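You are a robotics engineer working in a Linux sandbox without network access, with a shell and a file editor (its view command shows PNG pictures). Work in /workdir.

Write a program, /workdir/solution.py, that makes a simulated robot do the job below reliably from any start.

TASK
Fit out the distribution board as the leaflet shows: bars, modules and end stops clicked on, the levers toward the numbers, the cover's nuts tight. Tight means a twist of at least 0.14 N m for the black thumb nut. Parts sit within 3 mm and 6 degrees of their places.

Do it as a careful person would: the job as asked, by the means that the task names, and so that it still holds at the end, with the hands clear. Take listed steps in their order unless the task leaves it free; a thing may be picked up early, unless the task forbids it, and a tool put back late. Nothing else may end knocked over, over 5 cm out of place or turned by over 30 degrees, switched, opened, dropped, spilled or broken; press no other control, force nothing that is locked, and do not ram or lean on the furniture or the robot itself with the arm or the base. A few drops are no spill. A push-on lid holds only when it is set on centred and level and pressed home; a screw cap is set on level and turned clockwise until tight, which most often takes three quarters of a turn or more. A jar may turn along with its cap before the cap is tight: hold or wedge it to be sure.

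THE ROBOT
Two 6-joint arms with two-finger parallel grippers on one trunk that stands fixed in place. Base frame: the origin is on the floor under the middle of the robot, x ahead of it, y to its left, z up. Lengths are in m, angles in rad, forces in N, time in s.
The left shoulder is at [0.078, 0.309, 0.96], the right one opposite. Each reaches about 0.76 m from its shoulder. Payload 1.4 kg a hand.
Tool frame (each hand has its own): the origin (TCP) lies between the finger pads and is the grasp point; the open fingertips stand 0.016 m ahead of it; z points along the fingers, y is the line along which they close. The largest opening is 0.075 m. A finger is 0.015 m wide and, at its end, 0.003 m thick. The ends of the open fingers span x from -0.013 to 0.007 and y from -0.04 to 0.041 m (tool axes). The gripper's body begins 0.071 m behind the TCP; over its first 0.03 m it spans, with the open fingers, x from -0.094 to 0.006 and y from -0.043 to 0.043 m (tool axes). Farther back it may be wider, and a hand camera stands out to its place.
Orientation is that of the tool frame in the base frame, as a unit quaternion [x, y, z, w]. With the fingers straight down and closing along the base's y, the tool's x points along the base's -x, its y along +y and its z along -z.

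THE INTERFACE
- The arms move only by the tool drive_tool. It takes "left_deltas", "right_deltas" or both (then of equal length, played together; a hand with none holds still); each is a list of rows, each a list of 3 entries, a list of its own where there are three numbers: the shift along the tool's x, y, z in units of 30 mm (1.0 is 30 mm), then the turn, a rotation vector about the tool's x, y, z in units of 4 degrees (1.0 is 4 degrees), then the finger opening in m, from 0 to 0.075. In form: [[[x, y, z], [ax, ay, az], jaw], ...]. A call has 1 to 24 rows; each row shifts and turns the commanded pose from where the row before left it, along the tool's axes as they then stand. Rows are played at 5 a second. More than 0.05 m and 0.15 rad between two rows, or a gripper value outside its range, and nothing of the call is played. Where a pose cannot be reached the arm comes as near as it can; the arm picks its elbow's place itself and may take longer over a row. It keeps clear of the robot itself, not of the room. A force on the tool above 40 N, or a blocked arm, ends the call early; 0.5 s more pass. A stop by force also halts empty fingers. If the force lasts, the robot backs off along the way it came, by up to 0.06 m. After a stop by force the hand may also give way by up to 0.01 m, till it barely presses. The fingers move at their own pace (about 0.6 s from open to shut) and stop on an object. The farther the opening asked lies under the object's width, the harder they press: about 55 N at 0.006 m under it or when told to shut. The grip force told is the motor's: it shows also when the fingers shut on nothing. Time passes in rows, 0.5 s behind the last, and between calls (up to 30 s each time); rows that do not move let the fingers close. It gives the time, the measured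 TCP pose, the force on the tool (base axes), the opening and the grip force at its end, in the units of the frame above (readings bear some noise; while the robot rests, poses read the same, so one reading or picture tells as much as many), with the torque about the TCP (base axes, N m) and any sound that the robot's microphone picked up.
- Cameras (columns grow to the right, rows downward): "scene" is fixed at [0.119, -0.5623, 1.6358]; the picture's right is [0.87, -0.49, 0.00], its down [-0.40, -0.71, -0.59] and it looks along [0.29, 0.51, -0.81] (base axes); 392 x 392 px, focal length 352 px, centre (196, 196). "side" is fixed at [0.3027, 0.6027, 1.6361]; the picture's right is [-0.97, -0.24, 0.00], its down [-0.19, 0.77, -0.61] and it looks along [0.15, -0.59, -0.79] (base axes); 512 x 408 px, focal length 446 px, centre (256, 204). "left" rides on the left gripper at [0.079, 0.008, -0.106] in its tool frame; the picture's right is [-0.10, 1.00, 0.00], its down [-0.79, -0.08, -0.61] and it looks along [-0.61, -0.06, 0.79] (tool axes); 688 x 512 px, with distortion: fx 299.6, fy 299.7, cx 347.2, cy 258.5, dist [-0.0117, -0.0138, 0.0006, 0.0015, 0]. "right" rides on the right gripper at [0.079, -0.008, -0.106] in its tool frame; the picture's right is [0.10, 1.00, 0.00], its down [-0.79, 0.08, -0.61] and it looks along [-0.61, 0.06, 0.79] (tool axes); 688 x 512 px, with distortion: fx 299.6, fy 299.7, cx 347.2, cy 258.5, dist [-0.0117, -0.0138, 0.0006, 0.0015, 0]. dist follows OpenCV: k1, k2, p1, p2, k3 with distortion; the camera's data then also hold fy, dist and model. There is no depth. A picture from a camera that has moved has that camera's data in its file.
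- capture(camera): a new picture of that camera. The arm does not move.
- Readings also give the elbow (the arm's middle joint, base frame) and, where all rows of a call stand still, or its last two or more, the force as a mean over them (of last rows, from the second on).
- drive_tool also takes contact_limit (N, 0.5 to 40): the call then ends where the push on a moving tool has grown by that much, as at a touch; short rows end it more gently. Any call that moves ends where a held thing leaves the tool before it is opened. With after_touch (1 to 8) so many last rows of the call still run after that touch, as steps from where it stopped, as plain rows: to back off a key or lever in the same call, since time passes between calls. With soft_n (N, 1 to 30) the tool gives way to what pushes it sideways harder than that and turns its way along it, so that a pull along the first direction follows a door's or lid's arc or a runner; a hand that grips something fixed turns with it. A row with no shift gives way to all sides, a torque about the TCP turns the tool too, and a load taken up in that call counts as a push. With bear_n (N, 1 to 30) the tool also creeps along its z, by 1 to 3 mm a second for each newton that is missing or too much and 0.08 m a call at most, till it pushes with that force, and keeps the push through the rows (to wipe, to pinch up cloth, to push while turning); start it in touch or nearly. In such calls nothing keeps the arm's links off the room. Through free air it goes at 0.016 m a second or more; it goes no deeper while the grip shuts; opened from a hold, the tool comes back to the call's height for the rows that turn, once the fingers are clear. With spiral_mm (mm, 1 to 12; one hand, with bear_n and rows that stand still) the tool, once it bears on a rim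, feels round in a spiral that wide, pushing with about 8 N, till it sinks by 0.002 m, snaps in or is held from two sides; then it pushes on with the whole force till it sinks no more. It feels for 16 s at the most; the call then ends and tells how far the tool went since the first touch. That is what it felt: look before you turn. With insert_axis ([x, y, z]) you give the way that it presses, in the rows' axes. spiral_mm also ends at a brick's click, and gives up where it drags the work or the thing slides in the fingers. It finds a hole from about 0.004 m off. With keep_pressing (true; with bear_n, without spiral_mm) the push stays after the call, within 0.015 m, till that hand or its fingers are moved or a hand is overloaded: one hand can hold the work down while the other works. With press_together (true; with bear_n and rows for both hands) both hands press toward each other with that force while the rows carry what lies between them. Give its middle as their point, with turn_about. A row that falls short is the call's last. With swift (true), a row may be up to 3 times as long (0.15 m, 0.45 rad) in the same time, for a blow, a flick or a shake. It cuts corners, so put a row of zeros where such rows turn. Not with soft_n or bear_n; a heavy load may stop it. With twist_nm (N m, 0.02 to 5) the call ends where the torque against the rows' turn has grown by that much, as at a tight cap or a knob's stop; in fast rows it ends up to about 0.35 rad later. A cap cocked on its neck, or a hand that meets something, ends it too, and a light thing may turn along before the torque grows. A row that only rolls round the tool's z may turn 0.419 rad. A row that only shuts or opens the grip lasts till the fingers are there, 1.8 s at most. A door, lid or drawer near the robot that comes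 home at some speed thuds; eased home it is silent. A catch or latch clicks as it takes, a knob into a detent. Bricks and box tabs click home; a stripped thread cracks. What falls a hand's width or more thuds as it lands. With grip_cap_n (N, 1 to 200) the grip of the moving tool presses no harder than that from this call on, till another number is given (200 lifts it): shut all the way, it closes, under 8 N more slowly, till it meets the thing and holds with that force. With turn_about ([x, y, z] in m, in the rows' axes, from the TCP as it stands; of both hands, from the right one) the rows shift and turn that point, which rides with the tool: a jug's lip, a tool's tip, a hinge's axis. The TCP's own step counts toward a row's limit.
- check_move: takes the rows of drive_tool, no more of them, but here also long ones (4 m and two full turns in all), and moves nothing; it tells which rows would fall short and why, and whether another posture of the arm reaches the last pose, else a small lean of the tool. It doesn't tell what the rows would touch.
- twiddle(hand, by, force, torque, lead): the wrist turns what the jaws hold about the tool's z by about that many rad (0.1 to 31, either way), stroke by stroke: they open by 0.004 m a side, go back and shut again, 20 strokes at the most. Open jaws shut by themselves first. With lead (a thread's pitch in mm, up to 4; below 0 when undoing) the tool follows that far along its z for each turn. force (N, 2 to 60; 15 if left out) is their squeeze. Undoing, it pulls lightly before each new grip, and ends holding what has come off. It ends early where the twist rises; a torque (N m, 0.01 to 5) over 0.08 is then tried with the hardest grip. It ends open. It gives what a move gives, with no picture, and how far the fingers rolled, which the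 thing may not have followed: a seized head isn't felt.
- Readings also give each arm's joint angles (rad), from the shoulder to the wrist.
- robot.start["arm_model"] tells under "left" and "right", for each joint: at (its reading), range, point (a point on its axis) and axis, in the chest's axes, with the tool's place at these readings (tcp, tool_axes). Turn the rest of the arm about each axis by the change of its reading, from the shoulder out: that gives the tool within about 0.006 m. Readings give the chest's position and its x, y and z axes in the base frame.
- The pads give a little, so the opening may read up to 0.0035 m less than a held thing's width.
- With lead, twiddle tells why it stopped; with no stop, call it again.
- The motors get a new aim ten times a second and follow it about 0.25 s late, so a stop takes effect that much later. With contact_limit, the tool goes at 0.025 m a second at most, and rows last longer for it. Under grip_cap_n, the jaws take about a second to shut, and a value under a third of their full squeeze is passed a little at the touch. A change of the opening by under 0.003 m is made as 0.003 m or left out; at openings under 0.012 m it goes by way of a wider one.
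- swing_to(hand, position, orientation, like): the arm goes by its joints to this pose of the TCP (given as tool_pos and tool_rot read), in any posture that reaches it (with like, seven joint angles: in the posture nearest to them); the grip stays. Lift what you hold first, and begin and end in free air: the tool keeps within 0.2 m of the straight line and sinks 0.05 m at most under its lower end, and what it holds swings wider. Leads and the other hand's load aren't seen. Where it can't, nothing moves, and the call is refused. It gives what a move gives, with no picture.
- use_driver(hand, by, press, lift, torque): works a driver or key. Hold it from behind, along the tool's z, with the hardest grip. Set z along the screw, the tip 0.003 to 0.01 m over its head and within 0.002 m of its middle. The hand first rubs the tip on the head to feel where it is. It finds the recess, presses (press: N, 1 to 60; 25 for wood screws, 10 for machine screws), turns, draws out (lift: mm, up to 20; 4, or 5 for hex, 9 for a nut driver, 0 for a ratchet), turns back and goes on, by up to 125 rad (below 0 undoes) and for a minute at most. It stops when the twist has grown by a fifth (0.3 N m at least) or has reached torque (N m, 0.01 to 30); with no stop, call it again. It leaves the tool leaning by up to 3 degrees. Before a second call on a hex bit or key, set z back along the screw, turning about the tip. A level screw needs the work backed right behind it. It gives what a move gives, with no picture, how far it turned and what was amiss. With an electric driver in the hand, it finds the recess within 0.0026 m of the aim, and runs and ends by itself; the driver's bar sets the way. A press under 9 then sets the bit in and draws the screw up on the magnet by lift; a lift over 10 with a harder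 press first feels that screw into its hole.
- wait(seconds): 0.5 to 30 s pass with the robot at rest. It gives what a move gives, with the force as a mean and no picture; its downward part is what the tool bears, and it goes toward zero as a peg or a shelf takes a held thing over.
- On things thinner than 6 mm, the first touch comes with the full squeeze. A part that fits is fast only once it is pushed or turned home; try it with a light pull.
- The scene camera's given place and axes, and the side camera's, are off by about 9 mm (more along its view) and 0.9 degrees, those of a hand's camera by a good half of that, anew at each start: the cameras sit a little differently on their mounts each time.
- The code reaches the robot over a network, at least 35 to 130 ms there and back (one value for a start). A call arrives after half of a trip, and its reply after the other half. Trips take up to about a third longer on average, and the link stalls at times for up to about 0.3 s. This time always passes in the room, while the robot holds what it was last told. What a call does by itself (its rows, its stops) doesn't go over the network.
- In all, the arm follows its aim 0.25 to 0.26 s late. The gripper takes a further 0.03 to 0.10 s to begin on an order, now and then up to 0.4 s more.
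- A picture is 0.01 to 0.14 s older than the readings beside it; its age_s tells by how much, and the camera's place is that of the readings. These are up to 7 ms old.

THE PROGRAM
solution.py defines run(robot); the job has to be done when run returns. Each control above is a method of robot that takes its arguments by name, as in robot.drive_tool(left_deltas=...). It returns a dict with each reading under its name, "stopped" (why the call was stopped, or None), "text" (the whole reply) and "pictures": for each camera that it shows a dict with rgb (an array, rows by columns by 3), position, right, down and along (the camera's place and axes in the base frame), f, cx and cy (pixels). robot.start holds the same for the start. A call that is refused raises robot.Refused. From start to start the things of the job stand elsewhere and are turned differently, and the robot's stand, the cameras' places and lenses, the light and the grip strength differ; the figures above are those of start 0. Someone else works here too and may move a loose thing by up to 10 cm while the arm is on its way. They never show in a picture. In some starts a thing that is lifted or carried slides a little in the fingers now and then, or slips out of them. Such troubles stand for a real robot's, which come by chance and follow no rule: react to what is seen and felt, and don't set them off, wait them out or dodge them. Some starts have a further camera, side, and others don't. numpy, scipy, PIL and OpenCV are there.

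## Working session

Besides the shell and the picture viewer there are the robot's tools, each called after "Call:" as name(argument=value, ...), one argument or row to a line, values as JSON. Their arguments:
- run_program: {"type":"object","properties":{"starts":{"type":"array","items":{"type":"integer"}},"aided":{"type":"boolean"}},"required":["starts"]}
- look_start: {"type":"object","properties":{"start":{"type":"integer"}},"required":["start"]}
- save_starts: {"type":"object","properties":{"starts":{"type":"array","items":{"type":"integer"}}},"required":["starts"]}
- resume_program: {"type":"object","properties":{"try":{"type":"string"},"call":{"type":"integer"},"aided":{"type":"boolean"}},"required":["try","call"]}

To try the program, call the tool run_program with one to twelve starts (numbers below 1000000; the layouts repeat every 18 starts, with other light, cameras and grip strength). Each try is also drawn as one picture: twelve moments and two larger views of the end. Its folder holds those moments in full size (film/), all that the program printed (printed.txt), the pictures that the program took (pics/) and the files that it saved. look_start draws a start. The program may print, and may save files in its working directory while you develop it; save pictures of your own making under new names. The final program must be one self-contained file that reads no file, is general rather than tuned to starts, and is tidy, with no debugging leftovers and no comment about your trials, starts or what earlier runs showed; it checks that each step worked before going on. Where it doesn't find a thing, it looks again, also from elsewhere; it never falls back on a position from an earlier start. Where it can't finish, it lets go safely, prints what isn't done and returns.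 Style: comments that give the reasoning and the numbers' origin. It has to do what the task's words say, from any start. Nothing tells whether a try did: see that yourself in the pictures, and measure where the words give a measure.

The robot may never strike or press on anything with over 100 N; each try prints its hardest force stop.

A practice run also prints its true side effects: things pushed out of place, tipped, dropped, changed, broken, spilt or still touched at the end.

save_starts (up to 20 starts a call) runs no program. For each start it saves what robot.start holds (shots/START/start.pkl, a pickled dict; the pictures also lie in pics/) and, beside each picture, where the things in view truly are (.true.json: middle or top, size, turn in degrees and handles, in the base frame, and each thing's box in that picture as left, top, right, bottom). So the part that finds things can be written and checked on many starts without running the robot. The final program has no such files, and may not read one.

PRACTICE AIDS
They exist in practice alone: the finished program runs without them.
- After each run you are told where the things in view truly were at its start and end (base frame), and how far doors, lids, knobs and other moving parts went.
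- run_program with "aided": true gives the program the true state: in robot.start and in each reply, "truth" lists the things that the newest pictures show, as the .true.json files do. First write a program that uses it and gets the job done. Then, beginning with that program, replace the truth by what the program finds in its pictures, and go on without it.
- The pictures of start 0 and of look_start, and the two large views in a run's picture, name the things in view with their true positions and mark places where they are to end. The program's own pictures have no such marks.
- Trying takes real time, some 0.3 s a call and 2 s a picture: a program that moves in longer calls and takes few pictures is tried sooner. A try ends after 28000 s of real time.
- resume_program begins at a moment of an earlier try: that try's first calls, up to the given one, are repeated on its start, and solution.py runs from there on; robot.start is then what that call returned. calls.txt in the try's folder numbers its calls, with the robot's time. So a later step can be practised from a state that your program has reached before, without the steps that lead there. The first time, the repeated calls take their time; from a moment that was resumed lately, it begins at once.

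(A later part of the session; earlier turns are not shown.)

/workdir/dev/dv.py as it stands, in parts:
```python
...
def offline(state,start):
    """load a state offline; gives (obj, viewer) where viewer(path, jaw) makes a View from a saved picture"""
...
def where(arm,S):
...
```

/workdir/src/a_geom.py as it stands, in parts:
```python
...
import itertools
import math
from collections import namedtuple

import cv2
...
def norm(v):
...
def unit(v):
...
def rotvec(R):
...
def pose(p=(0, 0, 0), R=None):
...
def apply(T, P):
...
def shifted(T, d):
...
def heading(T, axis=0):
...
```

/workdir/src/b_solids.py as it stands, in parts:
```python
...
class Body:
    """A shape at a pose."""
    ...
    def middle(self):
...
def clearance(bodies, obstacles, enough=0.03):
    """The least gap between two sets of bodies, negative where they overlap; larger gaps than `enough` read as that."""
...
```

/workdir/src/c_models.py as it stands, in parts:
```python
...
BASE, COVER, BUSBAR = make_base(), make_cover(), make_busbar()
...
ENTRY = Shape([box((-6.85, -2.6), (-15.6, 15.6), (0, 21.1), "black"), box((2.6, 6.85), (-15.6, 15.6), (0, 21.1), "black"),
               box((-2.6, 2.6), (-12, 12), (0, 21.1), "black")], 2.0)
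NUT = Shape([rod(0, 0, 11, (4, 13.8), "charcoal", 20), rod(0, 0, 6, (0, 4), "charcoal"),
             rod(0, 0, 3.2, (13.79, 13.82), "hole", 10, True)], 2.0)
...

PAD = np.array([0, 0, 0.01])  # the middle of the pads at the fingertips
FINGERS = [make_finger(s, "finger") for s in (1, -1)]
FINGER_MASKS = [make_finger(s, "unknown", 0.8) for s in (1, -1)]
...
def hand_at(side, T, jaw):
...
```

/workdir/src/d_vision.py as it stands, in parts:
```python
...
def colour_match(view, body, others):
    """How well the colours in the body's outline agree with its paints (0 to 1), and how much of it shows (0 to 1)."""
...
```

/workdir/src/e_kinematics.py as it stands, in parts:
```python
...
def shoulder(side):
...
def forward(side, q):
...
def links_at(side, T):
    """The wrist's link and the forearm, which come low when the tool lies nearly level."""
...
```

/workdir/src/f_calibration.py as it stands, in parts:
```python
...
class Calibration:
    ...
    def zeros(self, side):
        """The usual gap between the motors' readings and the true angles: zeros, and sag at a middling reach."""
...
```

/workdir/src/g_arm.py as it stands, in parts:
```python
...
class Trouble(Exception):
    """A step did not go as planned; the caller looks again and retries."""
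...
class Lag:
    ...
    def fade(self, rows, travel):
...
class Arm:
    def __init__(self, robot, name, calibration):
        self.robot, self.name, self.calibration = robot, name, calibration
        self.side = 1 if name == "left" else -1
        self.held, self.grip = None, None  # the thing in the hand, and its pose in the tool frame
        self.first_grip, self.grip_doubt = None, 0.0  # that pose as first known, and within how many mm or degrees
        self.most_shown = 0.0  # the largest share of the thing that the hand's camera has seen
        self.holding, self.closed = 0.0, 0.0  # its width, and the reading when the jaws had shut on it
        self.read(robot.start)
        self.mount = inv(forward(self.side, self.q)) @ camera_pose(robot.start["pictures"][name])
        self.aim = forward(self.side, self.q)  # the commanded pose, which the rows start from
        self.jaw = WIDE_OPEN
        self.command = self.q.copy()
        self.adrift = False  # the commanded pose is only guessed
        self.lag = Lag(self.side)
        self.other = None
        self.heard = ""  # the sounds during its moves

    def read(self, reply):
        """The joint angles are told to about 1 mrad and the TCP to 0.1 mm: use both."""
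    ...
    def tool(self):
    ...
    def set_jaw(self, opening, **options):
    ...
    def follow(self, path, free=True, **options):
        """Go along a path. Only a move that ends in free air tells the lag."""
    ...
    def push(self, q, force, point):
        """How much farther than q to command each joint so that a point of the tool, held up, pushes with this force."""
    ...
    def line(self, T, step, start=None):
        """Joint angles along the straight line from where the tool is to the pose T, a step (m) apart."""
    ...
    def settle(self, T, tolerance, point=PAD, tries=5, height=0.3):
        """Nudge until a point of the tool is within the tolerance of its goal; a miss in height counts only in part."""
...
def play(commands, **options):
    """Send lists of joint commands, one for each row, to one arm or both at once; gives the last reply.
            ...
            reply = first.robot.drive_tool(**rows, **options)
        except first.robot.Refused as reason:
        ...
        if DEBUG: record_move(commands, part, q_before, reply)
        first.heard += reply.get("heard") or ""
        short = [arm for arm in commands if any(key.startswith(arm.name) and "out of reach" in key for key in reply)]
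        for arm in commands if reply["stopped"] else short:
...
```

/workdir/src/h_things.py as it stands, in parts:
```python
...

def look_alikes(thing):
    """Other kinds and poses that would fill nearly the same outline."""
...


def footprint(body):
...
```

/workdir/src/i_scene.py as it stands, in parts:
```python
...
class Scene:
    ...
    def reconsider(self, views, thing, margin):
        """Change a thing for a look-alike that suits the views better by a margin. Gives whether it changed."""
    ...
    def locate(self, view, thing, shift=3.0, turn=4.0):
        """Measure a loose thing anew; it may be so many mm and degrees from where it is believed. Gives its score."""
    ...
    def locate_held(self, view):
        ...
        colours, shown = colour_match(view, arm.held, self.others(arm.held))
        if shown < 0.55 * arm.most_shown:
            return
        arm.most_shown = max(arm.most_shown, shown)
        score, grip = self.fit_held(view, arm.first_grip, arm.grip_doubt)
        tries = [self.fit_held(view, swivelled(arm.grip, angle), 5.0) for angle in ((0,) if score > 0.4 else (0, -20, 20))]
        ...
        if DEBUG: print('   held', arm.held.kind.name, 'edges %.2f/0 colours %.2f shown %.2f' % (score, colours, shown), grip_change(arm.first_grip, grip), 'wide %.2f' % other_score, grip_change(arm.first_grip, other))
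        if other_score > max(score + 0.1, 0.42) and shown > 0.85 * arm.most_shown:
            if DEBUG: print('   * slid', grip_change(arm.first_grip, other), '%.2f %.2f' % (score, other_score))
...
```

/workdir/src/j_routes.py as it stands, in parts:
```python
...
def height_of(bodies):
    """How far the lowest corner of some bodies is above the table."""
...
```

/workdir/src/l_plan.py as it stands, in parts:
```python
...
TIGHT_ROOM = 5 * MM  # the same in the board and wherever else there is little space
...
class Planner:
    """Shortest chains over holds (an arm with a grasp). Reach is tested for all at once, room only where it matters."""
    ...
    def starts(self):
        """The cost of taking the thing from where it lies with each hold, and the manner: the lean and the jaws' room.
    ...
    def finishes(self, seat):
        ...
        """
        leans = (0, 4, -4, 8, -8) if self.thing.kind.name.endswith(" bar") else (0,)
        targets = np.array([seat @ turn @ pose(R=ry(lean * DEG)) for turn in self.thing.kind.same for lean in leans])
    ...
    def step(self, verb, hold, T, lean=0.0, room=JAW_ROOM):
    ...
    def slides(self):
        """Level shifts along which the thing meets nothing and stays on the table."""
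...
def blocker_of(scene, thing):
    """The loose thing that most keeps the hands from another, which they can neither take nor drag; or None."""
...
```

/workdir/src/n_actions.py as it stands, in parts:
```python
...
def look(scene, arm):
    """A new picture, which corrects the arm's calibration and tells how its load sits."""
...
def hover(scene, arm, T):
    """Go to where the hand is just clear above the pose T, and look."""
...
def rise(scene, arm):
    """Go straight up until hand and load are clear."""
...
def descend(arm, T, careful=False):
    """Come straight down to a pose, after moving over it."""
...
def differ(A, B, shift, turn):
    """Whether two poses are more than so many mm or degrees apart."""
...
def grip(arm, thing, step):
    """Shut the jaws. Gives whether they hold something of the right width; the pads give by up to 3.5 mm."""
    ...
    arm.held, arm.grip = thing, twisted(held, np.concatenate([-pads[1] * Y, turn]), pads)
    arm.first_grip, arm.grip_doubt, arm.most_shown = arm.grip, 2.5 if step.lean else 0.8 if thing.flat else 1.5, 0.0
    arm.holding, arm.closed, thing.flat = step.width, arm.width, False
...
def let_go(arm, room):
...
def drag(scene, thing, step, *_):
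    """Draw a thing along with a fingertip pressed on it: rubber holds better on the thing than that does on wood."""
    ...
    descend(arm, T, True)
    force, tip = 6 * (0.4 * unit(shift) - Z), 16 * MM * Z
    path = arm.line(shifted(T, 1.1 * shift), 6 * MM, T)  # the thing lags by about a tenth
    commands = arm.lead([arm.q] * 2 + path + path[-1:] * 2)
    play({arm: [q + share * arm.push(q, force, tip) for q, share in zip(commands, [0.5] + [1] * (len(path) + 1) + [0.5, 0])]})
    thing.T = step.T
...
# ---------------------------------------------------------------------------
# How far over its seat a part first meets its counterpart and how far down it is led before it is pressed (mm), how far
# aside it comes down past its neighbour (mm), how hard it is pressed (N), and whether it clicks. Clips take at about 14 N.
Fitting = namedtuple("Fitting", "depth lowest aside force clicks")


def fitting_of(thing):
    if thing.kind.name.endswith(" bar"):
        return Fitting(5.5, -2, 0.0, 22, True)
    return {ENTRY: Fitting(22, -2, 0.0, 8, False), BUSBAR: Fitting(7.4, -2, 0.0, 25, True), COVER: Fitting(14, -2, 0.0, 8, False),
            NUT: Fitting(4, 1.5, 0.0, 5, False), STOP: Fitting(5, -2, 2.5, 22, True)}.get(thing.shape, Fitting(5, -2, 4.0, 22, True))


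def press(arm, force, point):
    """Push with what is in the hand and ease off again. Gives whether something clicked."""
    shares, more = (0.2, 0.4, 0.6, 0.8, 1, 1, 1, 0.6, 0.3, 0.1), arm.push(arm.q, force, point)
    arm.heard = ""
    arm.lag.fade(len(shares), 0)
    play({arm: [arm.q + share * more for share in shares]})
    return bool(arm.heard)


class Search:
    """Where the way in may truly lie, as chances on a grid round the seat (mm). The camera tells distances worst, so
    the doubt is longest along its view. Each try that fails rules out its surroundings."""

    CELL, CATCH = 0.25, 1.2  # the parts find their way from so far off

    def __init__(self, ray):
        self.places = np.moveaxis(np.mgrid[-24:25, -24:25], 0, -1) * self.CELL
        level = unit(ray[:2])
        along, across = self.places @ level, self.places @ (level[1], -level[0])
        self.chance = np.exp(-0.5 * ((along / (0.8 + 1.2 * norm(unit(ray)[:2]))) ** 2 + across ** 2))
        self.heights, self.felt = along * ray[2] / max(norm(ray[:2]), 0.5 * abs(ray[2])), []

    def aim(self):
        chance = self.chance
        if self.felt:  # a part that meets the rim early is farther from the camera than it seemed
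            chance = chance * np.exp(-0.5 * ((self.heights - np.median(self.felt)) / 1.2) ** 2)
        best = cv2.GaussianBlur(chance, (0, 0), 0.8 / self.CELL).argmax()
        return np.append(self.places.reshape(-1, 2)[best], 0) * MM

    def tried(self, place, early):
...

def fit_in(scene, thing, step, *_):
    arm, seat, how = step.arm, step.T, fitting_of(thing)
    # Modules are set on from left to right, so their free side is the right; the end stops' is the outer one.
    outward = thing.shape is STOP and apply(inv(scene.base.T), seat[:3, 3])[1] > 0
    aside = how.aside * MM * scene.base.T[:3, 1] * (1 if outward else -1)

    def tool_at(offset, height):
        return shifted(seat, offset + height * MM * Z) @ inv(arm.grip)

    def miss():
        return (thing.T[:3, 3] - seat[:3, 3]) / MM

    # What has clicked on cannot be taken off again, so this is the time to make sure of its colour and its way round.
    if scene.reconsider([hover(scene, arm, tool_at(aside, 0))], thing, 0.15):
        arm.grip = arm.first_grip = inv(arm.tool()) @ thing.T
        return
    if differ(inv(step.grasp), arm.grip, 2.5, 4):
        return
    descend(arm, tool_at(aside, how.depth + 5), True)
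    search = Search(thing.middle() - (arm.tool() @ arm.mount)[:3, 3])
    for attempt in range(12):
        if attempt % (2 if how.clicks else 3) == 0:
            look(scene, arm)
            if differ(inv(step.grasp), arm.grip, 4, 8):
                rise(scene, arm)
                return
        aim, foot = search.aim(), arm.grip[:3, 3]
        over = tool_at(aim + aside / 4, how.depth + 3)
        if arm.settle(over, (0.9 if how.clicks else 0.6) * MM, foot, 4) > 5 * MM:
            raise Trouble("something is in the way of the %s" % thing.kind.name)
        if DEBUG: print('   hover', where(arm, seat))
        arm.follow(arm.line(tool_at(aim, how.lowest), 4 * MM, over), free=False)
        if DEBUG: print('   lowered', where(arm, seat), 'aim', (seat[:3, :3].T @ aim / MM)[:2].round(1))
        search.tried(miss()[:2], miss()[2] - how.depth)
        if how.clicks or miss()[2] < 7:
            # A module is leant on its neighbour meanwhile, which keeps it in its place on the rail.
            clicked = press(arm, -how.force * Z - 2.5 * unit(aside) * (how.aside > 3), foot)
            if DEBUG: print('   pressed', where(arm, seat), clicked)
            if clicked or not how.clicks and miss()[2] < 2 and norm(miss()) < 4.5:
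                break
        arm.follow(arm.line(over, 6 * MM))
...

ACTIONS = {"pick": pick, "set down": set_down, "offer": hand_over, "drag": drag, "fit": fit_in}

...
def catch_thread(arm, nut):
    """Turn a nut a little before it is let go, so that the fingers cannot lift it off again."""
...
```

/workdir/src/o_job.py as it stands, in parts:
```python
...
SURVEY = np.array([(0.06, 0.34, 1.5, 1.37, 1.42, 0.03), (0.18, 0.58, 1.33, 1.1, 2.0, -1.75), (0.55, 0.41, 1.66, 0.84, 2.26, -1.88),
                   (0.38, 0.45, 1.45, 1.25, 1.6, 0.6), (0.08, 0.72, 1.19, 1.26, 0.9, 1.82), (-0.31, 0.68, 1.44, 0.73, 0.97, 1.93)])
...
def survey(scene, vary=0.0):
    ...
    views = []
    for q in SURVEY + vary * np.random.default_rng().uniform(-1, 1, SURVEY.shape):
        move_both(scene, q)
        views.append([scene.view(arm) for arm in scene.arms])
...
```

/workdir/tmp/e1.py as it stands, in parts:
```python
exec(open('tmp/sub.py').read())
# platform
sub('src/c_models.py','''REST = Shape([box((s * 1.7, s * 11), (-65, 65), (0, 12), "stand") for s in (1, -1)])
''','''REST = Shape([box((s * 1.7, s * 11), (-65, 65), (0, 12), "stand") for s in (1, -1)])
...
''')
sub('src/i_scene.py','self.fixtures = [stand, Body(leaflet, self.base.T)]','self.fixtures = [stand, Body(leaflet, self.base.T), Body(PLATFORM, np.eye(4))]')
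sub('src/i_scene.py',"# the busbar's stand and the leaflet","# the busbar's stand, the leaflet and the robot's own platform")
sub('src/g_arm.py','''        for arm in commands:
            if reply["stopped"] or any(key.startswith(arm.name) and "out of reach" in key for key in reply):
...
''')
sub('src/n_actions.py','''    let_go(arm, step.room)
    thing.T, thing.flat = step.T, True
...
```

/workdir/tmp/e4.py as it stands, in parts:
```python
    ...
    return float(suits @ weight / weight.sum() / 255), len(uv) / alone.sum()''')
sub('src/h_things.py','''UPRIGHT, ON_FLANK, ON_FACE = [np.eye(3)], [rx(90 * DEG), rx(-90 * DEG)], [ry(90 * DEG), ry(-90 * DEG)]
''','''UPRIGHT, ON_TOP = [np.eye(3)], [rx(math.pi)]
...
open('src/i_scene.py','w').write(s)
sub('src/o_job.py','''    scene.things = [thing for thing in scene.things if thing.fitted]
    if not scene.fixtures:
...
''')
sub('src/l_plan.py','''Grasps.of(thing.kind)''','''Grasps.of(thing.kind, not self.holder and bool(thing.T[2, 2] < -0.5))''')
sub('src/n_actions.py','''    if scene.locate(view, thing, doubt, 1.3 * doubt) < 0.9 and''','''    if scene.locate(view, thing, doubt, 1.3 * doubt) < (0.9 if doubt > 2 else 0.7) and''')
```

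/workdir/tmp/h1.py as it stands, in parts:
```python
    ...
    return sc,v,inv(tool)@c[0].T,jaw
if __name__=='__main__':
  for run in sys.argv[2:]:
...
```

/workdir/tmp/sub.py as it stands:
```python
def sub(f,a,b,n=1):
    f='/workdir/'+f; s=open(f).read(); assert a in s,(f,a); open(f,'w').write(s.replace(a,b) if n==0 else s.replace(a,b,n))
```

View /workdir/tmp/a.png

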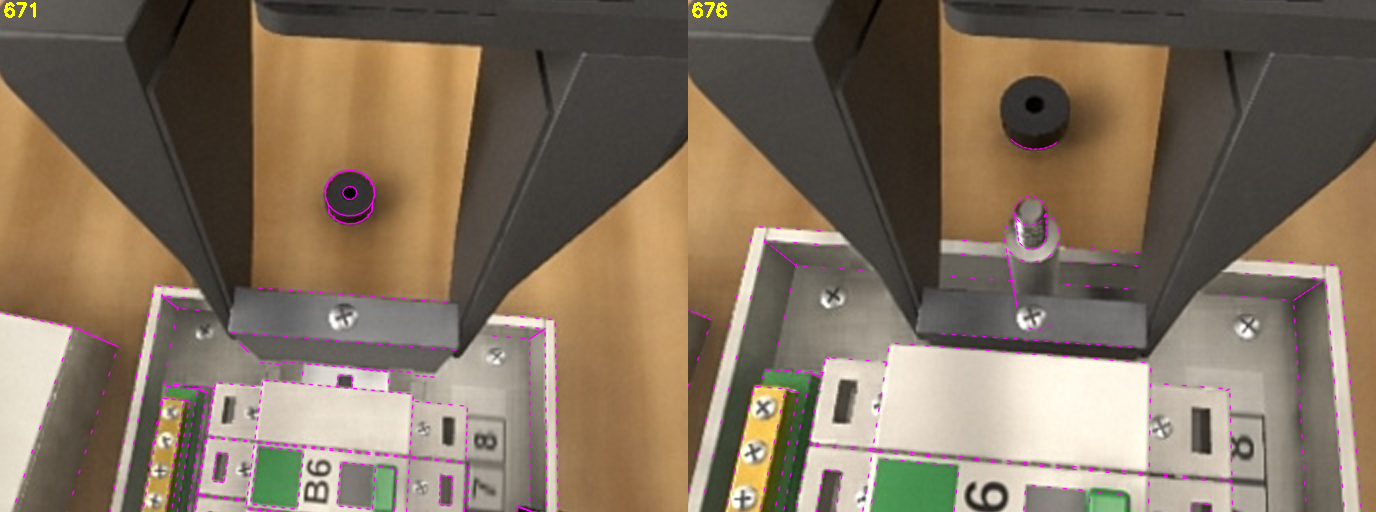

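```bash
cd /workdir && for f in runs/041*/log.txt; do echo $f; sed -n '/===== 0/,/===== 2/p' $f | grep -E 'lowered|pressed' | sed -E 's/ +/ /g' | awk '{print}' | sed -E 's/F \[.*w [0-9.]+//' | paste - - | sed -E 's/turn \[[^]]*\]//; ' | cut -c1-150 | head -14; done
```

```text
runs/041_start0/log.txt
 lowered off [-0.8 -0.2 0.7]   [0.313 0.073 0.743] aim [0. 0.]	 pressed off [-2.4 1.3 -1. ] turn [0.2 0. 0.1]  [0.313 0.073 0.743] True
 lowered off [ 1.3 -0.8 -1.7]   [0.313 0.073 0.743] aim [0. 0.]	 pressed off [-0. 0.2 -2.5] turn [-0.2 0. -0.1]  [0.313 0.073 0.743] True
runs/041_start17/log.txt
 lowered off [-0.1 0.9 2.5]   [0.426 0.414 0.743] aim [0. 0.]	 pressed off [-0.7 0.1 0.3] turn [-0.4 0.3 0.2]  [0.426 0.414 0.743] True
 lowered off [ 1. -0.1 4.2]   [0.426 0.414 0.743] aim [0. 0.]	 pressed off [0.8 0.1 4.6] turn [ 0.1 0.2 -0. ]  [0.426 0.414 0.743] False
 lowered off [-0.5 2.6 0.6]   [0.426 0.414 0.743] aim [-0.2 1.3]	 pressed off [-0.6 2.5 -0.2] turn [ 0.5 0.6 -0.1]  [0.426 0.414 0.743] True
runs/041_start2/log.txt
 lowered off [-0.8 -0.2 0.9]   [0.406 0.446 0.743] aim [0. 0.]	 pressed off [-1. -1.4 -0.5] turn [-0.5 -0. -0.3]  [0.406 0.446 0.743] True
 lowered off [-0. 0.8 0. ]   [0.406 0.446 0.743] aim [0. 0.]	 pressed off [-0.8 1.7 0.2] turn [ 0.1 0.1 -0.1]  [0.406 0.446 0.743] False
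 lowered off [ 0.8 -0.6 3.9]   [0.406 0.446 0.743] aim [ 0. -1.]	 pressed off [ 0.2 1.3 -0.6] turn [0.3 0.3 0.2]  [0.406 0.446 0.743] True
runs/041_start3/log.txt
 lowered off [0.8 1.1 5.8]   [ 0.439 -0.119 0.743] aim [0. 0.]	 pressed off [0.4 1.1 6. ] turn [ 0.1 -0.6 -0.2]  [ 0.439 -0.119 0.743] False
 lowered off [ 1.3 -1.8 4.5]   [ 0.439 -0.119 0.743] aim [-0. -0.7]	 pressed off [-0.1 -1.7 0.3] turn [-0. 0.5 -0.3]  [ 0.439 -0.119 0.743] True
 lowered off [ 2.2 -1.3 3.6]   [ 0.439 -0.119 0.743] aim [0. 0.]	 pressed off [ 0.9 -0. 4.4] turn [ 0.1 -0.2 0. ]  [ 0.439 -0.119 0.743] False
 lowered off [ 1. -0.9 3.2]   [ 0.439 -0.119 0.743] aim [0. 0.2]	 pressed off [ 0.4 -0.5 0.8] turn [ 0.3 -0.5 -0.1]  [ 0.439 -0.119 0.743] False
 lowered off [0.7 0.1 3.8]   [ 0.439 -0.119 0.743] aim [0. 0.7]	 pressed off [0.6 1. 1.5] turn [ 0. -0.2 0.1]  [ 0.439 -0.119 0.743] False
 lowered off [2. 2.2 3.3]   [ 0.439 -0.119 0.743] aim [0. 1.5]	 pressed off [0.7 0.7 0.8] turn [ 0.2 -0.4 -0.2]  [ 0.439 -0.119 0.743] False
 lowered off [0.8 1.7 3.8]   [ 0.439 -0.119 0.743] aim [-0.2 1.5]	 pressed off [0.9 1.4 3.3] turn [ 0. -0.1 -0.1]  [ 0.439 -0.119 0.743] False
 lowered off [-2.4 -0.6 4.4]   [ 0.439 -0.119 0.743] aim [-0.8 -1.2]	 pressed off [-2.6 -0.1 4.5] turn [0.1 0.2 0.2]  [ 0.439 -0.119 0.743] False
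 lowered off [-0.7 0.5 4.1]   [ 0.439 -0.119 0.743] aim [-1. 1.3]	 pressed off [0. 1.1 0. ] turn [ 0.4 -0.3 0. ]  [ 0.439 -0.119 0.743] False
 lowered off [0.6 2. 5.1]   [ 0.439 -0.119 0.743] aim [-0.5 2.3]	 pressed off [0.8 1.9 3.7] turn [ 0.2 -0.9 -0.1]  [ 0.439 -0.119 0.743] False
 lowered off [ 3. -0.1 4.5]   [ 0.439 -0.119 0.743] aim [1.2 0.5]	 pressed off [0.4 1. 0.4] turn [ 0.2 -0.5 -0. ]  [ 0.439 -0.119 0.743] False
 lowered off [1.6 0.6 5.3]   [ 0.439 -0.119 0.743] aim [-0.7 -0.7]	 pressed off [-0.1 1.8 0.1] turn [ 0.4 -0.5 -0.1]  [ 0.439 -0.119 0.743] False
 lowered off [-0.7 -1.6 5.2]   [ 0.439 -0.119 0.743] aim [-0.8 -1. ]	 pressed off [ 0.5 -0.3 1.6] turn [ 0.5 -0.3 0. ]  [ 0.439 -0.119 0.743] False
 lowered off [-2.2 -1.3 4.4]   [ 0.439 -0.119 0.743] aim [-0.7 -0.5]	 pressed off [-3.1 -0.6 3.9] turn [0.2 0.1 0.1]  [ 0.439 -0.119 0.743] False
runs/041_start5/log.txt
 lowered off [0.1 1.5 6.1]   [ 0.303 -0.063 0.743] aim [0. 0.]	 pressed off [-0.9 0.4 3.7] turn [0.7 0.2 0.2]  [ 0.303 -0.063 0.743] True
 lowered off [2.3 0.9 4.4]   [ 0.303 -0.063 0.743] aim [0. 0.]	 pressed off [-0.4 -0.3 -0.3] turn [ 0.1 0.1 -0.2]  [ 0.303 -0.063 0.743] False
 lowered off [1. 1. 2.5]   [ 0.303 -0.063 0.743] aim [0. 0.7]	 pressed off [-0.8 0.5 -0.2] turn [ 0. 0.1 -0. ]  [ 0.303 -0.063 0.743] False
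 lowered off [-0.6 0.3 2. ]   [ 0.303 -0.063 0.743] aim [-0.5 0.8]	 pressed off [-0.4 0.5 -1.7] turn [ 0.2 -0.4 -0. ]  [ 0.303 -0.063 0.743] True
runs/041_start6/log.txt
 lowered off [0.3 1.3 4.8]   [0.319 0.433 0.743] aim [0. 0.]	 pressed off [-0.4 0.4 0.3] turn [ 0.2 0. -0.3]  [0.319 0.433 0.743] True
 lowered off [-0. 0.7 5.1]   [0.319 0.433 0.743] aim [0. 0.]	 pressed off [0.4 1.9 1.6] turn [ 0.2 -0.2 0.4]  [0.319 0.433 0.743] True
runs/041_start8/log.txt
 lowered off [0.3 1. 1.5]   [0.318 0.339 0.743] aim [0. 0.]	 pressed off [0.1 1.9 0.1] turn [0.3 0.6 0.5]  [0.318 0.339 0.743] True
 lowered off [ 0. -0.1 2.4]   [0.318 0.339 0.743] aim [0. 0.]	 pressed off [-0.4 -0.2 1. ] turn [0.4 0.3 0.2]  [0.318 0.339 0.743] True
runs/041_start9/log.txt
 lowered off [-0.8 0.1 0.9]   [0.319 0.055 0.743] aim [0. 0.]	 pressed off [-2.2 0.1 0.7] turn [-0.2 0.1 0.1]  [0.319 0.055 0.743] False
 lowered off [-0.1 -0.4 1.3]   [0.319 0.055 0.743] aim [ 0.2 -1. ]	 pressed off [-1.5 -0. -0.1] turn [-0.1 -0.2 0.1]  [0.319 0.055 0.743] True
 lowered off [0.4 1. 7.1]   [0.319 0.055 0.743] aim [0. 0.]	 pressed off [-0.1 0.3 7.1] turn [-0.5 0. 0.2]  [0.319 0.055 0.743] False
 lowered off [-0.1 -2.5 2.8]   [0.319 0.055 0.743] aim [-0. -1.2]	 pressed off [ 0.2 -3.2 1.8] turn [-0.5 -0.2 -0.3]  [0.319 0.055 0.743] True
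```

```bash
cd /workdir && cat > tmp/e2.py <<'EOF'
exec(open('tmp/sub.py').read())
import re
f='src/n_actions.py'
s=open(f).read()
a=s.index('# How far over its seat a part first'); b=s.index('class Search:')
s=s[:a]+'''# How far over its seat a part first meets its counterpart and how far down it is led before it is pressed (mm), how
# hard it is pressed (N), and whether it clicks. The rail's clips take at about 14 N, those of the bars at about 21 N.
Fitting = namedtuple("Fitting", "depth lowest force clicks")
ASIDE = 4 * MM  # so far from its neighbour a part comes down, to be led against that only just over the rail
FINGERTIP = 16 * MM * Z


def is_bar(thing):
    return thing.kind.name.endswith(" bar")


def fitting_of(thing):
    others = {ENTRY: Fitting(22, -2, 8, False), BUSBAR: Fitting(7.4, -2, 12, False), COVER: Fitting(14, -2, 8, False),
              NUT: Fitting(4, 1.5, 5, False)}
    return Fitting(5.5, -2, 24, True) if is_bar(thing) else others.get(thing.shape, Fitting(5, -2, 22, True))


def free_side(scene, seat):
    """The direction along the rail from the part next to a seat to that seat; zero if it has no neighbour."""
    ways = [seat[:3, 3] - other.T[:3, 3] for other in scene.things if other.fitted]
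    return next((unit(way) for way in ways if abs(way[2]) < 1 * MM and norm(way) < 0.04), np.zeros(3))


def press(arm, force, point):
    """Push with a point of the tool and ease off again. Gives whether something clicked."""
    shares, more = (0.2, 0.4, 0.6, 0.8, 1, 1, 1, 0.6, 0.3, 0.1), arm.push(arm.q, force, point)
    arm.heard = ""
    arm.lag.fade(len(shares), 0)
    with contextlib.suppress(Trouble):  # the joints' friction adds to the force reading and may set off the robot's stop
        play({arm: [arm.q + share * more for share in shares]})
    return "snap" in arm.heard


def press_home(arm, thing):
    """Press on the top of a part that lies in its seat with the shut fingertips. Gives whether it clicked."""
    arm.set_jaw(0.0)
    T = shifted(arm.tool(), apply(thing.T, thing.shape.high[2] * Z) - apply(arm.tool(), FINGERTIP))
    descend(arm, shifted(T, 5 * MM * Z), True)
    arm.settle(shifted(T, 5 * MM * Z), 1 * MM, FINGERTIP, 4)
    arm.follow(arm.line(shifted(T, -2 * MM * Z), 4 * MM), free=False)
    return any(press(arm, -force * Z, FINGERTIP) for force in (24, 28))


'''+s[b:]
a=s.index('def fit_in('); b=s.index('ACTIONS = {')
s=s[:a]+'''def fit_in(scene, thing, step, *_):
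    arm, seat, how, free = step.arm, step.T, fitting_of(thing), free_side(scene, step.T)

    def tool_at(offset, height):
        return shifted(seat, offset + height * MM * Z) @ inv(arm.grip)

    def miss():
        return (thing.T[:3, 3] - seat[:3, 3]) / MM

    # What has clicked on cannot be taken off again, so this is the time to make sure of its colour and its way round.
    if scene.reconsider([hover(scene, arm, tool_at(ASIDE * free, 0))], thing, 0.15):
        arm.grip = arm.first_grip = inv(arm.tool()) @ thing.T
        return
    if differ(inv(step.grasp), arm.grip, 2.5, 4):
        return
    descend(arm, tool_at(ASIDE * free, how.depth + 5), True)
    search, clicked, down = Search(thing.middle() - (arm.tool() @ arm.mount)[:3, 3]), False, 2.0
    for attempt in range(12):
        if attempt % (2 if how.clicks else 3) == 0:
            look(scene, arm)
            if differ(inv(step.grasp), arm.grip, 4, 8):
                rise(scene, arm)
                return
        aim, foot = search.aim(), arm.grip[:3, 3]
        over = tool_at(aim + 0.25 * ASIDE * free, how.depth + 3)
        if arm.settle(over, (0.9 if how.clicks else 0.6) * MM, foot, 4) > 5 * MM:
            raise Trouble("something is in the way of the %s" % thing.kind.name)
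        if DEBUG: print('   hover', where(arm, seat))
        # A part on the rail is led against its neighbour and leant on that while it is pressed: that is its place.
        arm.follow(arm.line(tool_at(aim - 0.6 * ASIDE * free, how.lowest), 4 * MM, over), free=False)
        if DEBUG: print('   lowered', where(arm, seat), 'aim', (seat[:3, :3].T @ aim / MM)[:2].round(1))
        search.tried(miss()[:2], miss()[2] - how.depth)
        if how.clicks or miss()[2] < 7:
            clicked = press(arm, -how.force * Z - 2.5 * free, foot)
            if DEBUG: print('   pressed', where(arm, seat), clicked)
            if clicked or (is_bar(thing) or not how.clicks) and miss()[2] < down and norm(miss()[:2]) < 4:
                break
            down = np.clip(miss()[2] - how.depth + 2, down, 4)  # the rim tells how far off the heights are
        arm.follow(arm.line(over, 6 * MM))
    else:
        raise Trouble("the %s does not go in" % thing.kind.name)
    if thing.shape is NUT:
        catch_thread(arm, thing)
    let_go(arm, TIGHT_ROOM)
    thing.T = seat = pose(seat[:3, 3], rz(heading(seat)))
    rise(scene, arm)
    score = scene.locate(look(scene, arm), thing, 2, 2)
    if DEBUG: print('   rests', (inv(seat) @ thing.T)[:3, 3] / MM, rotvec((inv(seat) @ thing.T)[:3, :3]) / DEG, '%.2f' % score)
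    seen = score > 0.9 and not differ(seat, thing.T, 3, 180 if thing.shape is NUT else 6)
    if how.clicks and seen and not clicked:  # a bar that is down on its pegs may click only once it is free to settle
        clicked = press_home(arm, Body(thing.shape, seat))
        if DEBUG: print('   * pressed home', clicked)
        rise(scene, arm)
    # A click says that a part is home. The others have to be seen there.
    if clicked if how.clicks else seen:
        thing.T, thing.fitted = seat, True


'''+s[b:]
s=s.replace("force, tip = 6 * (0.4 * unit(shift) - Z), 16 * MM * Z\n","force = 6 * (0.4 * unit(shift) - Z)\n").replace("arm.push(q, force, tip)","arm.push(q, force, FINGERTIP)")
s=s.replace('FINGERTIP = 16 * MM * Z\n','')
s=s.replace('''def is_bar(thing):
    return thing.kind.name.endswith(" bar")


''','')
s=s.replace("arm.first_grip, arm.grip_doubt, arm.most_shown = arm.grip, 2.5 if step.lean else 0.8 if thing.flat else 1.5, 0.0","arm.first_grip, arm.grip_doubt = arm.grip, 2.5 if step.lean else 0.8 if thing.flat else 1.5")
open(f,'w').write(s)
sub('src/c_models.py','PAD = np.array([0, 0, 0.01])  # the middle of the pads at the fingertips\n','PAD = 10 * MM * Z  # the middle of the pads at the fingertips\nFINGERTIP = 16 * MM * Z\n')
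sub('src/h_things.py','def look_alikes(thing):','''def is_bar(thing):
    return thing.kind.name.endswith(" bar")


def look_alikes(thing):''')
sub('src/l_plan.py','if self.thing.kind.name.endswith(" bar") else','if is_bar(self.thing) else')
sub('src/g_arm.py',"        self.most_shown = 0.0  # the largest share of the thing that the hand's camera has seen\n","")
sub('src/i_scene.py','''        if shown < 0.55 * arm.most_shown:
            return
        arm.most_shown = max(arm.most_shown, shown)
''','''        shown /= max(colour_match(view, arm.held, [])[1], 1e-3)
        if shown < 0.55:
            return
''')
sub('src/i_scene.py','''        if other_score > max(score + 0.1, 0.42) and shown > 0.85 * arm.most_shown:''','''        if other_score > max(score + 0.1, 0.42) and shown > 0.93:  # the edge of what hides it would pass for its own''')
EOF
python tmp/e2.py; grep -h "heard" runs/041*/log.txt | sed -E 's/\[call [0-9]+//' | cut -c1-150 | sort | uniq -c | sort -rn | head; grep -n "most_shown" src/*.py
```

```text
     54     drive_tool] None {'heard': 'snap'}
      2     drive_tool] None {'heard': 'pop'}
      1     drive_tool] None {'heard': 'thud, thud'}
      1     drive_tool] None {'heard': 'thud'}
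```

```bash
cd /workdir && cat > tmp/sv.py <<'EOF'
exec(open('dev/head.txt').read())
rng=np.random.default_rng(0)
def cl(q):
    b=[hand_at(s,forward(s,q),0.075)+links_at(s,forward(s,q)) for s in (1,-1)]
    return clearance(b[0],b[1],0.3), height_of(b[0])
for q in SURVEY: print(np.array(cl(q)).round(3), end=' ')
print()
for out in (0,0.5,1,1.5):
    res=[]
    for k in range(60):
        Q=SURVEY+0.16*(rng.uniform(-1,1,SURVEY.shape)-out*np.eye(6)[0])
        Q=np.vstack([HOME,Q,HOME])
        r=np.array([cl(a+(b-a)*f) for a,b in zip(Q,Q[1:]) for f in (0,0.33,0.66)])
        res.append(r.min(0))
    res=np.array(res); print(out,np.percentile(res,[0,5,25,50],axis=0).T.round(3))
Q=np.vstack([HOME,SURVEY,HOME]); print(np.array([cl(a+(b-a)*f) for a,b in zip(Q,Q[1:]) for f in (0,0.33,0.66)]).T.round(3))
EOF
python tmp/sv.py
```

```text
[0.3   0.204] [0.278 0.192] [0.076 0.2  ] [0.144 0.177] [0.16  0.184] [0.3   0.147] 
0 [[-0.027  0.002  0.035  0.054]
 [ 0.061  0.067  0.096  0.121]]
0.5 [[0.019 0.042 0.075 0.095]
 [0.051 0.066 0.104 0.118]]
1 [[0.06  0.078 0.101 0.124]
 [0.047 0.064 0.099 0.126]]
1.5 [[0.089 0.121 0.14  0.165]
 [0.026 0.062 0.105 0.122]]
[[0.3   0.3   0.3   0.3   0.3   0.3   0.278 0.138 0.134 0.076 0.119 0.086 0.144 0.096 0.117 0.16  0.257 0.3   0.3   0.3   0.3  ]
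 [0.233 0.224 0.215 0.204 0.191 0.182 0.192 0.198 0.202 0.2   0.174 0.161 0.177 0.173 0.184 0.184 0.172 0.164 0.147 0.164 0.19 ]]
```

```bash
cd /workdir && grep -B6 -A4 "pop" runs/041*/log.txt | cut -c1-200 | grep -v -E 'anchor|alike' | head -30; cat > tmp/sv.py <<'EOF'
exec(open('dev/head.txt').read())
rng=np.random.default_rng(0)
def cl(q):
    b=[hand_at(s,forward(s,q),0.075)+links_at(s,forward(s,q)) for s in (1,-1)]
    return clearance(b[0],b[1],0.3), height_of(b[0]), clearance(b[0],[Body(PLATFORM,np.eye(4))],0.1)
for out in ((1,0.5,0.5,0,0,0),(1,1,0.5,0,0,0),(1,1,0,0,0,0)):
    res=[]
    for k in range(60):
        Q=SURVEY+0.16*(rng.uniform(-1,1,SURVEY.shape)-out)
        Q=np.vstack([HOME,Q,HOME])
        r=np.array([cl(a+(b-a)*f) for a,b in zip(Q,Q[1:]) for f in (0,0.33,0.66)])
        res.append(r.min(0))
    res=np.array(res); print(out,np.percentile(res,[0,5,25,50],axis=0).T.round(3))
EOF
python tmp/sv.py
```

```text
runs/041_start6/log.txt-   held blue bar edges 0.79/0 colours 0.87 shown 0.85 [ 0.2  0.2 -0.3][0.  0.5 0. ] wide 0.57 [ 0.4  0.3 -1.2][-0.4 -0.3 -0.2]
runs/041_start6/log.txt-   [look 79 right]
runs/041_start6/log.txt-   hover off [ 0.4 -0.1  7.5] turn [-0.4 -0.5 -0.1] F [11.9  7.3  0.7] w 12.0 [0.319 0.433 0.743]
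runs/041_start6/log.txt-   lowered off [0.3 1.3 4.8] turn [ 0.6 -0.2  0.1] F [-4.8 -2.9  3.6] w 12.0 [0.319 0.433 0.743] aim [0. 0.]
runs/041_start6/log.txt-   [call 82 drive_tool] None {'heard': 'snap'}
runs/041_start6/log.txt-   pressed off [-0.4  0.4  0.3] turn [ 0.2  0.  -0.3] F [-10.7  -5.3   1.7] w 12.2 [0.319 0.433 0.743] True
runs/041_start6/log.txt:   [call 83 drive_tool] None {'heard': 'pop'}
runs/041_start6/log.txt-   [call 84 drive_tool] None {'heard': 'snap'}
runs/041_start6/log.txt-   [look 85 right]
runs/041_start6/log.txt-   locate blue bar edges 0.71/112 colours 0.83 shown 1.00 [ 0.663 -1.5    2.278] [-1.044  3.413 -0.377]
--
runs/041_start9/log.txt-   [look 307 right]
runs/041_start9/log.txt-   settle 4 [ 0.25  -1.185 -0.043] miss 1.2 room 0.90 [-5.4 -1.8 -4.1]
runs/041_start9/log.txt-   hover off [ 0.2 -2.2  8. ] turn [-0.2 -0.6 -0.5] F [-5.4 -1.8 -4.1] w 44.8 [ 0.484 -0.014  0.791]
runs/041_start9/log.txt-   lowered off [ 0.3 -0.9  1.6] turn [-0.3 -0.2 -0.2] F [ 0.3 -1.2  2.3] w 44.8 [ 0.485 -0.014  0.786] aim [0. 0.]
runs/041_start9/log.txt-   [call 313 drive_tool] None {'heard': 'snap'}
runs/041_start9/log.txt-   pressed off [-1.   0.3  0.6] turn [-0.1 -0.2 -0.1] F [ 0.9 -0.1  0.5] w 44.8 [ 0.485 -0.013  0.785] True
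runs/041_start9/log.txt:   [call 314 drive_tool] None {'heard': 'pop'}
runs/041_start9/log.txt-   [call 315 drive_tool] None {'heard': 'snap'}
runs/041_start9/log.txt-   [look 316 right]
runs/041_start9/log.txt-   locate yellow breaker edges 0.72/231 colours 0.89 shown 1.00 [ 0.152 -0.305  0.496] [0.062 0.088 0.898]
(1, 0.5, 0.5, 0, 0, 0) [[0.046 0.061 0.09  0.123]
 [0.113 0.128 0.15  0.175]
 [0.097 0.1   0.1   0.1  ]]
(1, 1, 0.5, 0, 0, 0) [[0.045 0.063 0.118 0.135]
 [0.143 0.158 0.185 0.2  ]
 [0.099 0.1   0.1   0.1  ]]
(1, 1, 0, 0, 0, 0) [[0.068 0.085 0.109 0.13 ]
 [0.118 0.132 0.164 0.185]
 [0.089 0.097 0.1   0.1  ]]
```

```bash
cd /workdir && cat > tmp/e3.py <<'EOF'
exec(open('tmp/sub.py').read())
sub('src/o_job.py','''    for q in SURVEY + vary * np.random.default_rng().uniform(-1, 1, SURVEY.shape):
''','''    # The first two joints vary only outward and upward, which keeps the hands off each other and off the parts.
    for q in SURVEY + vary * (np.random.default_rng().uniform(-1, 1, SURVEY.shape) - (1, 1, 0, 0, 0, 0)):
''')
sub('src/g_arm.py','''        self.heard = ""  # the sounds during its moves
''','''        self.clicked = False  # the last sound from a clip was its taking, not its letting go
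''')
sub('src/g_arm.py','''        first.heard += reply.get("heard") or ""
''','''        for sound in re.findall("snap|pop", reply.get("heard") or ""):
            first.clicked = sound == "snap"
''')
sub('src/a_geom.py','import math\n','import math\nimport re\n')
sub('src/n_actions.py','''    arm.heard = ""
    arm.lag.fade(len(shares), 0)''','''    arm.lag.fade(len(shares), 0)''')
sub('src/n_actions.py','''    return "snap" in arm.heard
''','')
sub('src/n_actions.py','''ease off again. Gives whether something clicked."""''','''ease off again."""''')
sub('src/n_actions.py','''with the shut fingertips. Gives whether it clicked."""''','''with the shut fingertips, until it clicks."""''')
sub('src/n_actions.py','''    return any(press(arm, -force * Z, FINGERTIP) for force in (24, 28))
''','''    for force in (24, 28):
        if not arm.clicked:
            press(arm, -force * Z, FINGERTIP)
    rise(scene, arm)
''')
sub('src/n_actions.py','def press_home(arm, thing):','def press_home(scene, arm, thing):')
sub('src/n_actions.py','''search, clicked, down = Search(thing.middle() - (arm.tool() @ arm.mount)[:3, 3]), False, 2.0''','''search, down, arm.clicked = Search(thing.middle() - (arm.tool() @ arm.mount)[:3, 3]), 2.0, False''')
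sub('src/n_actions.py','''            clicked = press(arm, -how.force * Z - 2.5 * free, foot)
            if DEBUG: print('   pressed', where(arm, seat), clicked)
            if clicked or (''','''            press(arm, -how.force * Z - 2.5 * free, foot)
            if DEBUG: print('   pressed', where(arm, seat), arm.clicked)
            if arm.clicked or (''')
sub('src/n_actions.py','''    if how.clicks and seen and not clicked:  # a bar that is down on its pegs may click only once it is free to settle
        clicked = press_home(arm, Body(thing.shape, seat))
        if DEBUG: print('   * pressed home', clicked)
        rise(scene, arm)
''','''    if is_bar(thing) and seen and not arm.clicked:  # it may be down on its pegs and still click only once it is let go
        press_home(scene, arm, Body(thing.shape, seat))
        if DEBUG: print('   * pressed home', arm.clicked)
''')
sub('src/n_actions.py','if clicked if how.clicks else seen:','if arm.clicked if how.clicks else seen:')
EOF
python tmp/e3.py; python dev/show_log.py 041_start5 2 3 | grep -v -E '^ *[0-9]* +(cover|[a-z]+ [a-z]+|busbar) \[|alike|settle' | cut -c1-190 | head -50; ls runs/041_start5/*.state | tr '\n' ' '; cat tmp/d9.py
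```

```text
### 041_start5
     ===== 2 cable entry
     PLAN cable entry piL0/14 fiL0/14 0.1 t=259 call 153 cpu 84
 161 PLAN cable entry fiL1/14 0.1 t=271 call 161 cpu 85
 176  rests [-0.13 1.456 1.728] [-0.494 0.806 -0.047] 1.58
 176 ===== 3 cable entry
 176 PLAN cable entry drR20/0! inf t=291 call 176 cpu 88
 186  locate cable entry edges 0.03/125 colours 0.00 shown 0.87 [-10.124 -4.906 -0.012] [-0.002 0.004 5.261]
 186  locate cable entry edges 0.03/134 colours 0.00 shown 0.97 [-0.055 -1.075 0.036] [-0.005 -0.001 0.889]
 186  locate cable entry edges 0.03/125 colours 0.00 shown 0.87 [-10.124 -4.906 -0.012] [-0.002 0.004 5.261]
 186 cable entry: the cable entry is not where it was
 186 SURVEY
 186  missing []
 186 cable entry: there is no way to bring the cable entry to its seat
 186 cable entry: there is no way to bring the cable entry to its seat
 186 SURVEY
 186  missing []
 186 cable entry: there is no way to bring the cable entry to its seat
 186 cable entry: there is no way to bring the cable entry to its seat
 186 cable entry: there is no way to bring the cable entry to its seat
 186 SURVEY
 186  missing []
 186 cable entry: there is no way to bring the cable entry to its seat
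 186 cable entry: there is no way to bring the cable entry to its seat
 186 cable entry: there is no way to bring the cable entry to its seat
 186 GAVE UP cable entry
 186 END t=423 calls 245
 186 wall 888 cpu 215
runs/041_start5/a111.state runs/041_start5/a117.state runs/041_start5/a126.state runs/041_start5/a153.state runs/041_start5/a161.state runs/041_start5/a176.state runs/041_start5/a207.state runs/041_start5/a226.state runs/041_start5/a245.state runs/041_start5/a29.state runs/041_start5/a36.state runs/041_start5/a49.state runs/041_start5/a61.state runs/041_start5/a87.state runs/041_start5/a99.state runs/041_start5/p0.state runs/041_start5/p1.state runs/041_start5/p2.state runs/041_start5/p3.state exec(open('dev/head.txt').read())
for s in (2,6,8,9,17):
    sc,_=offline(f'runs/038_start{s}/p0.state',s); t=[t for t in sc.things if t.kind.name=='busbar'][0]; t0=time.time(); P=Planner(sc,t)
    st,c=P.plan(seat_of(sc,dict(SEATS)['busbar']),True); print(s,show_steps(st),c,'%.1fs'%(time.time()-t0))
```

```bash
cd /workdir && cat > tmp/d5.py <<'EOF'
exec(open('dev/head.txt').read())
def draw(sc,extra=(),name='tmp/a.png'):
    im=np.full((900,1500,3),230,'u1')
    def px(p): return (int(750-p[1]*1200),int(1000-p[0]*1200))
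    for b in sc.others(None):
        cv2.polylines(im,[np.array([px(p) for p in footprint(b)])],True,(0,0,0),1)
        if hasattr(b,'kind'): cv2.putText(im,b.kind.name[:9],px(b.middle()),0,0.4,(200,0,0))
    for b in extra: cv2.polylines(im,[np.array([px(p) for p in footprint(b)])],True,(0,0,255),1)
    for s in (1,-1): cv2.circle(im,px(shoulder(s)),int(.56*1200),(0,160,0))
    cv2.imwrite(name,im)
if __name__=='__main__':
  for a in ('a176','a207'):
    sc,_=offline(f'runs/041_start5/{a}.state',5); t=[t for t in sc.things if t.kind.name=='cable entry' and not t.fitted][0]; P=Planner(sc,t)
    print(t.T.round(3),t.flat,t.middle()); print(np.isfinite(P.starts()[0]).sum(),len(P.slides()),np.array(P.slides()).round(3)[:40].T); d=P.drag(); print(d and (d.T[:3,3]-t.T[:3,3])); b=blocker_of(sc,t); print(b and b.kind.name)
    draw(sc,hand_at(-1,t.T@d.grasp,0)+[Body(t.shape,d.T)] if d else [],f'tmp/{a}.png')
  cv2.imwrite('tmp/a.png',np.hstack([cv2.imread(f'tmp/{a}.png')[100:800,700:] for a in ('a176','a207')]))
EOF
python tmp/d5.py
```

```text
[[ 0.995  0.097 -0.     0.659]
 [-0.097  0.995 -0.    -0.317]
 [ 0.     0.     1.     0.74 ]
 [ 0.     0.     0.     1.   ]] True [ 0.659 -0.317  0.751]
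0 102 [[ 0.01   0.02   0.04   0.06   0.08   0.1    0.12   0.14   0.16   0.18   0.2    0.01   0.019  0.039  0.058  0.077  0.096  0.116  0.135  0.154  0.009  0.017  0.034
   0.007  0.014  0.005  0.01   0.002  0.005  0.01  -0.    -0.003 -0.005 -0.007 -0.009 -0.017 -0.01  -0.019 -0.039 -0.01 ]
 [ 0.     0.     0.     0.001  0.001  0.001  0.001  0.002  0.002  0.002  0.002  0.003  0.005  0.011  0.016  0.022  0.027  0.032  0.038  0.043  0.005  0.01   0.02
   0.007  0.014  0.009  0.017  0.01   0.019  0.039  0.01   0.01   0.009  0.007  0.005  0.01   0.002  0.005  0.01  -0.   ]
 [ 0.     0.     0.     0.     0.     0.     0.     0.     0.     0.     0.     0.     0.     0.     0.     0.     0.     0.     0.     0.     0.     0.     0.
   0.     0.     0.     0.     0.     0.     0.     0.     0.     0.     0.     0.     0.     0.     0.     0.     0.   ]]
[-0.096 -0.027  0.   ]
blue breaker
[[ 0.    -0.067 -0.998  0.655]
 [ 0.    -0.998  0.067 -0.317]
 [-1.    -0.    -0.     0.747]
 [ 0.     0.     0.     1.   ]] True [ 0.644 -0.316  0.747]
0 100 [[ 0.01   0.02   0.04   0.06   0.08   0.1    0.12   0.14   0.16   0.18   0.2    0.01   0.019  0.039  0.058  0.077  0.096  0.116  0.135  0.154  0.009  0.017  0.034
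   0.007  0.005  0.002 -0.    -0.003 -0.005 -0.007 -0.009 -0.017 -0.01  -0.019 -0.039 -0.01  -0.02  -0.04  -0.06  -0.08 ]
 [ 0.     0.     0.     0.001  0.001  0.001  0.001  0.002  0.002  0.002  0.002  0.003  0.005  0.011  0.016  0.022  0.027  0.032  0.038  0.043  0.005  0.01   0.02
   0.007  0.009  0.01   0.01   0.01   0.009  0.007  0.005  0.01   0.002  0.005  0.01  -0.    -0.    -0.    -0.001 -0.001]
 [ 0.     0.     0.     0.     0.     0.     0.     0.     0.     0.     0.     0.     0.     0.     0.     0.     0.     0.     0.     0.     0.     0.     0.
   0.     0.     0.     0.     0.     0.     0.     0.     0.     0.     0.     0.     0.     0.     0.     0.     0.   ]]
None
None
```

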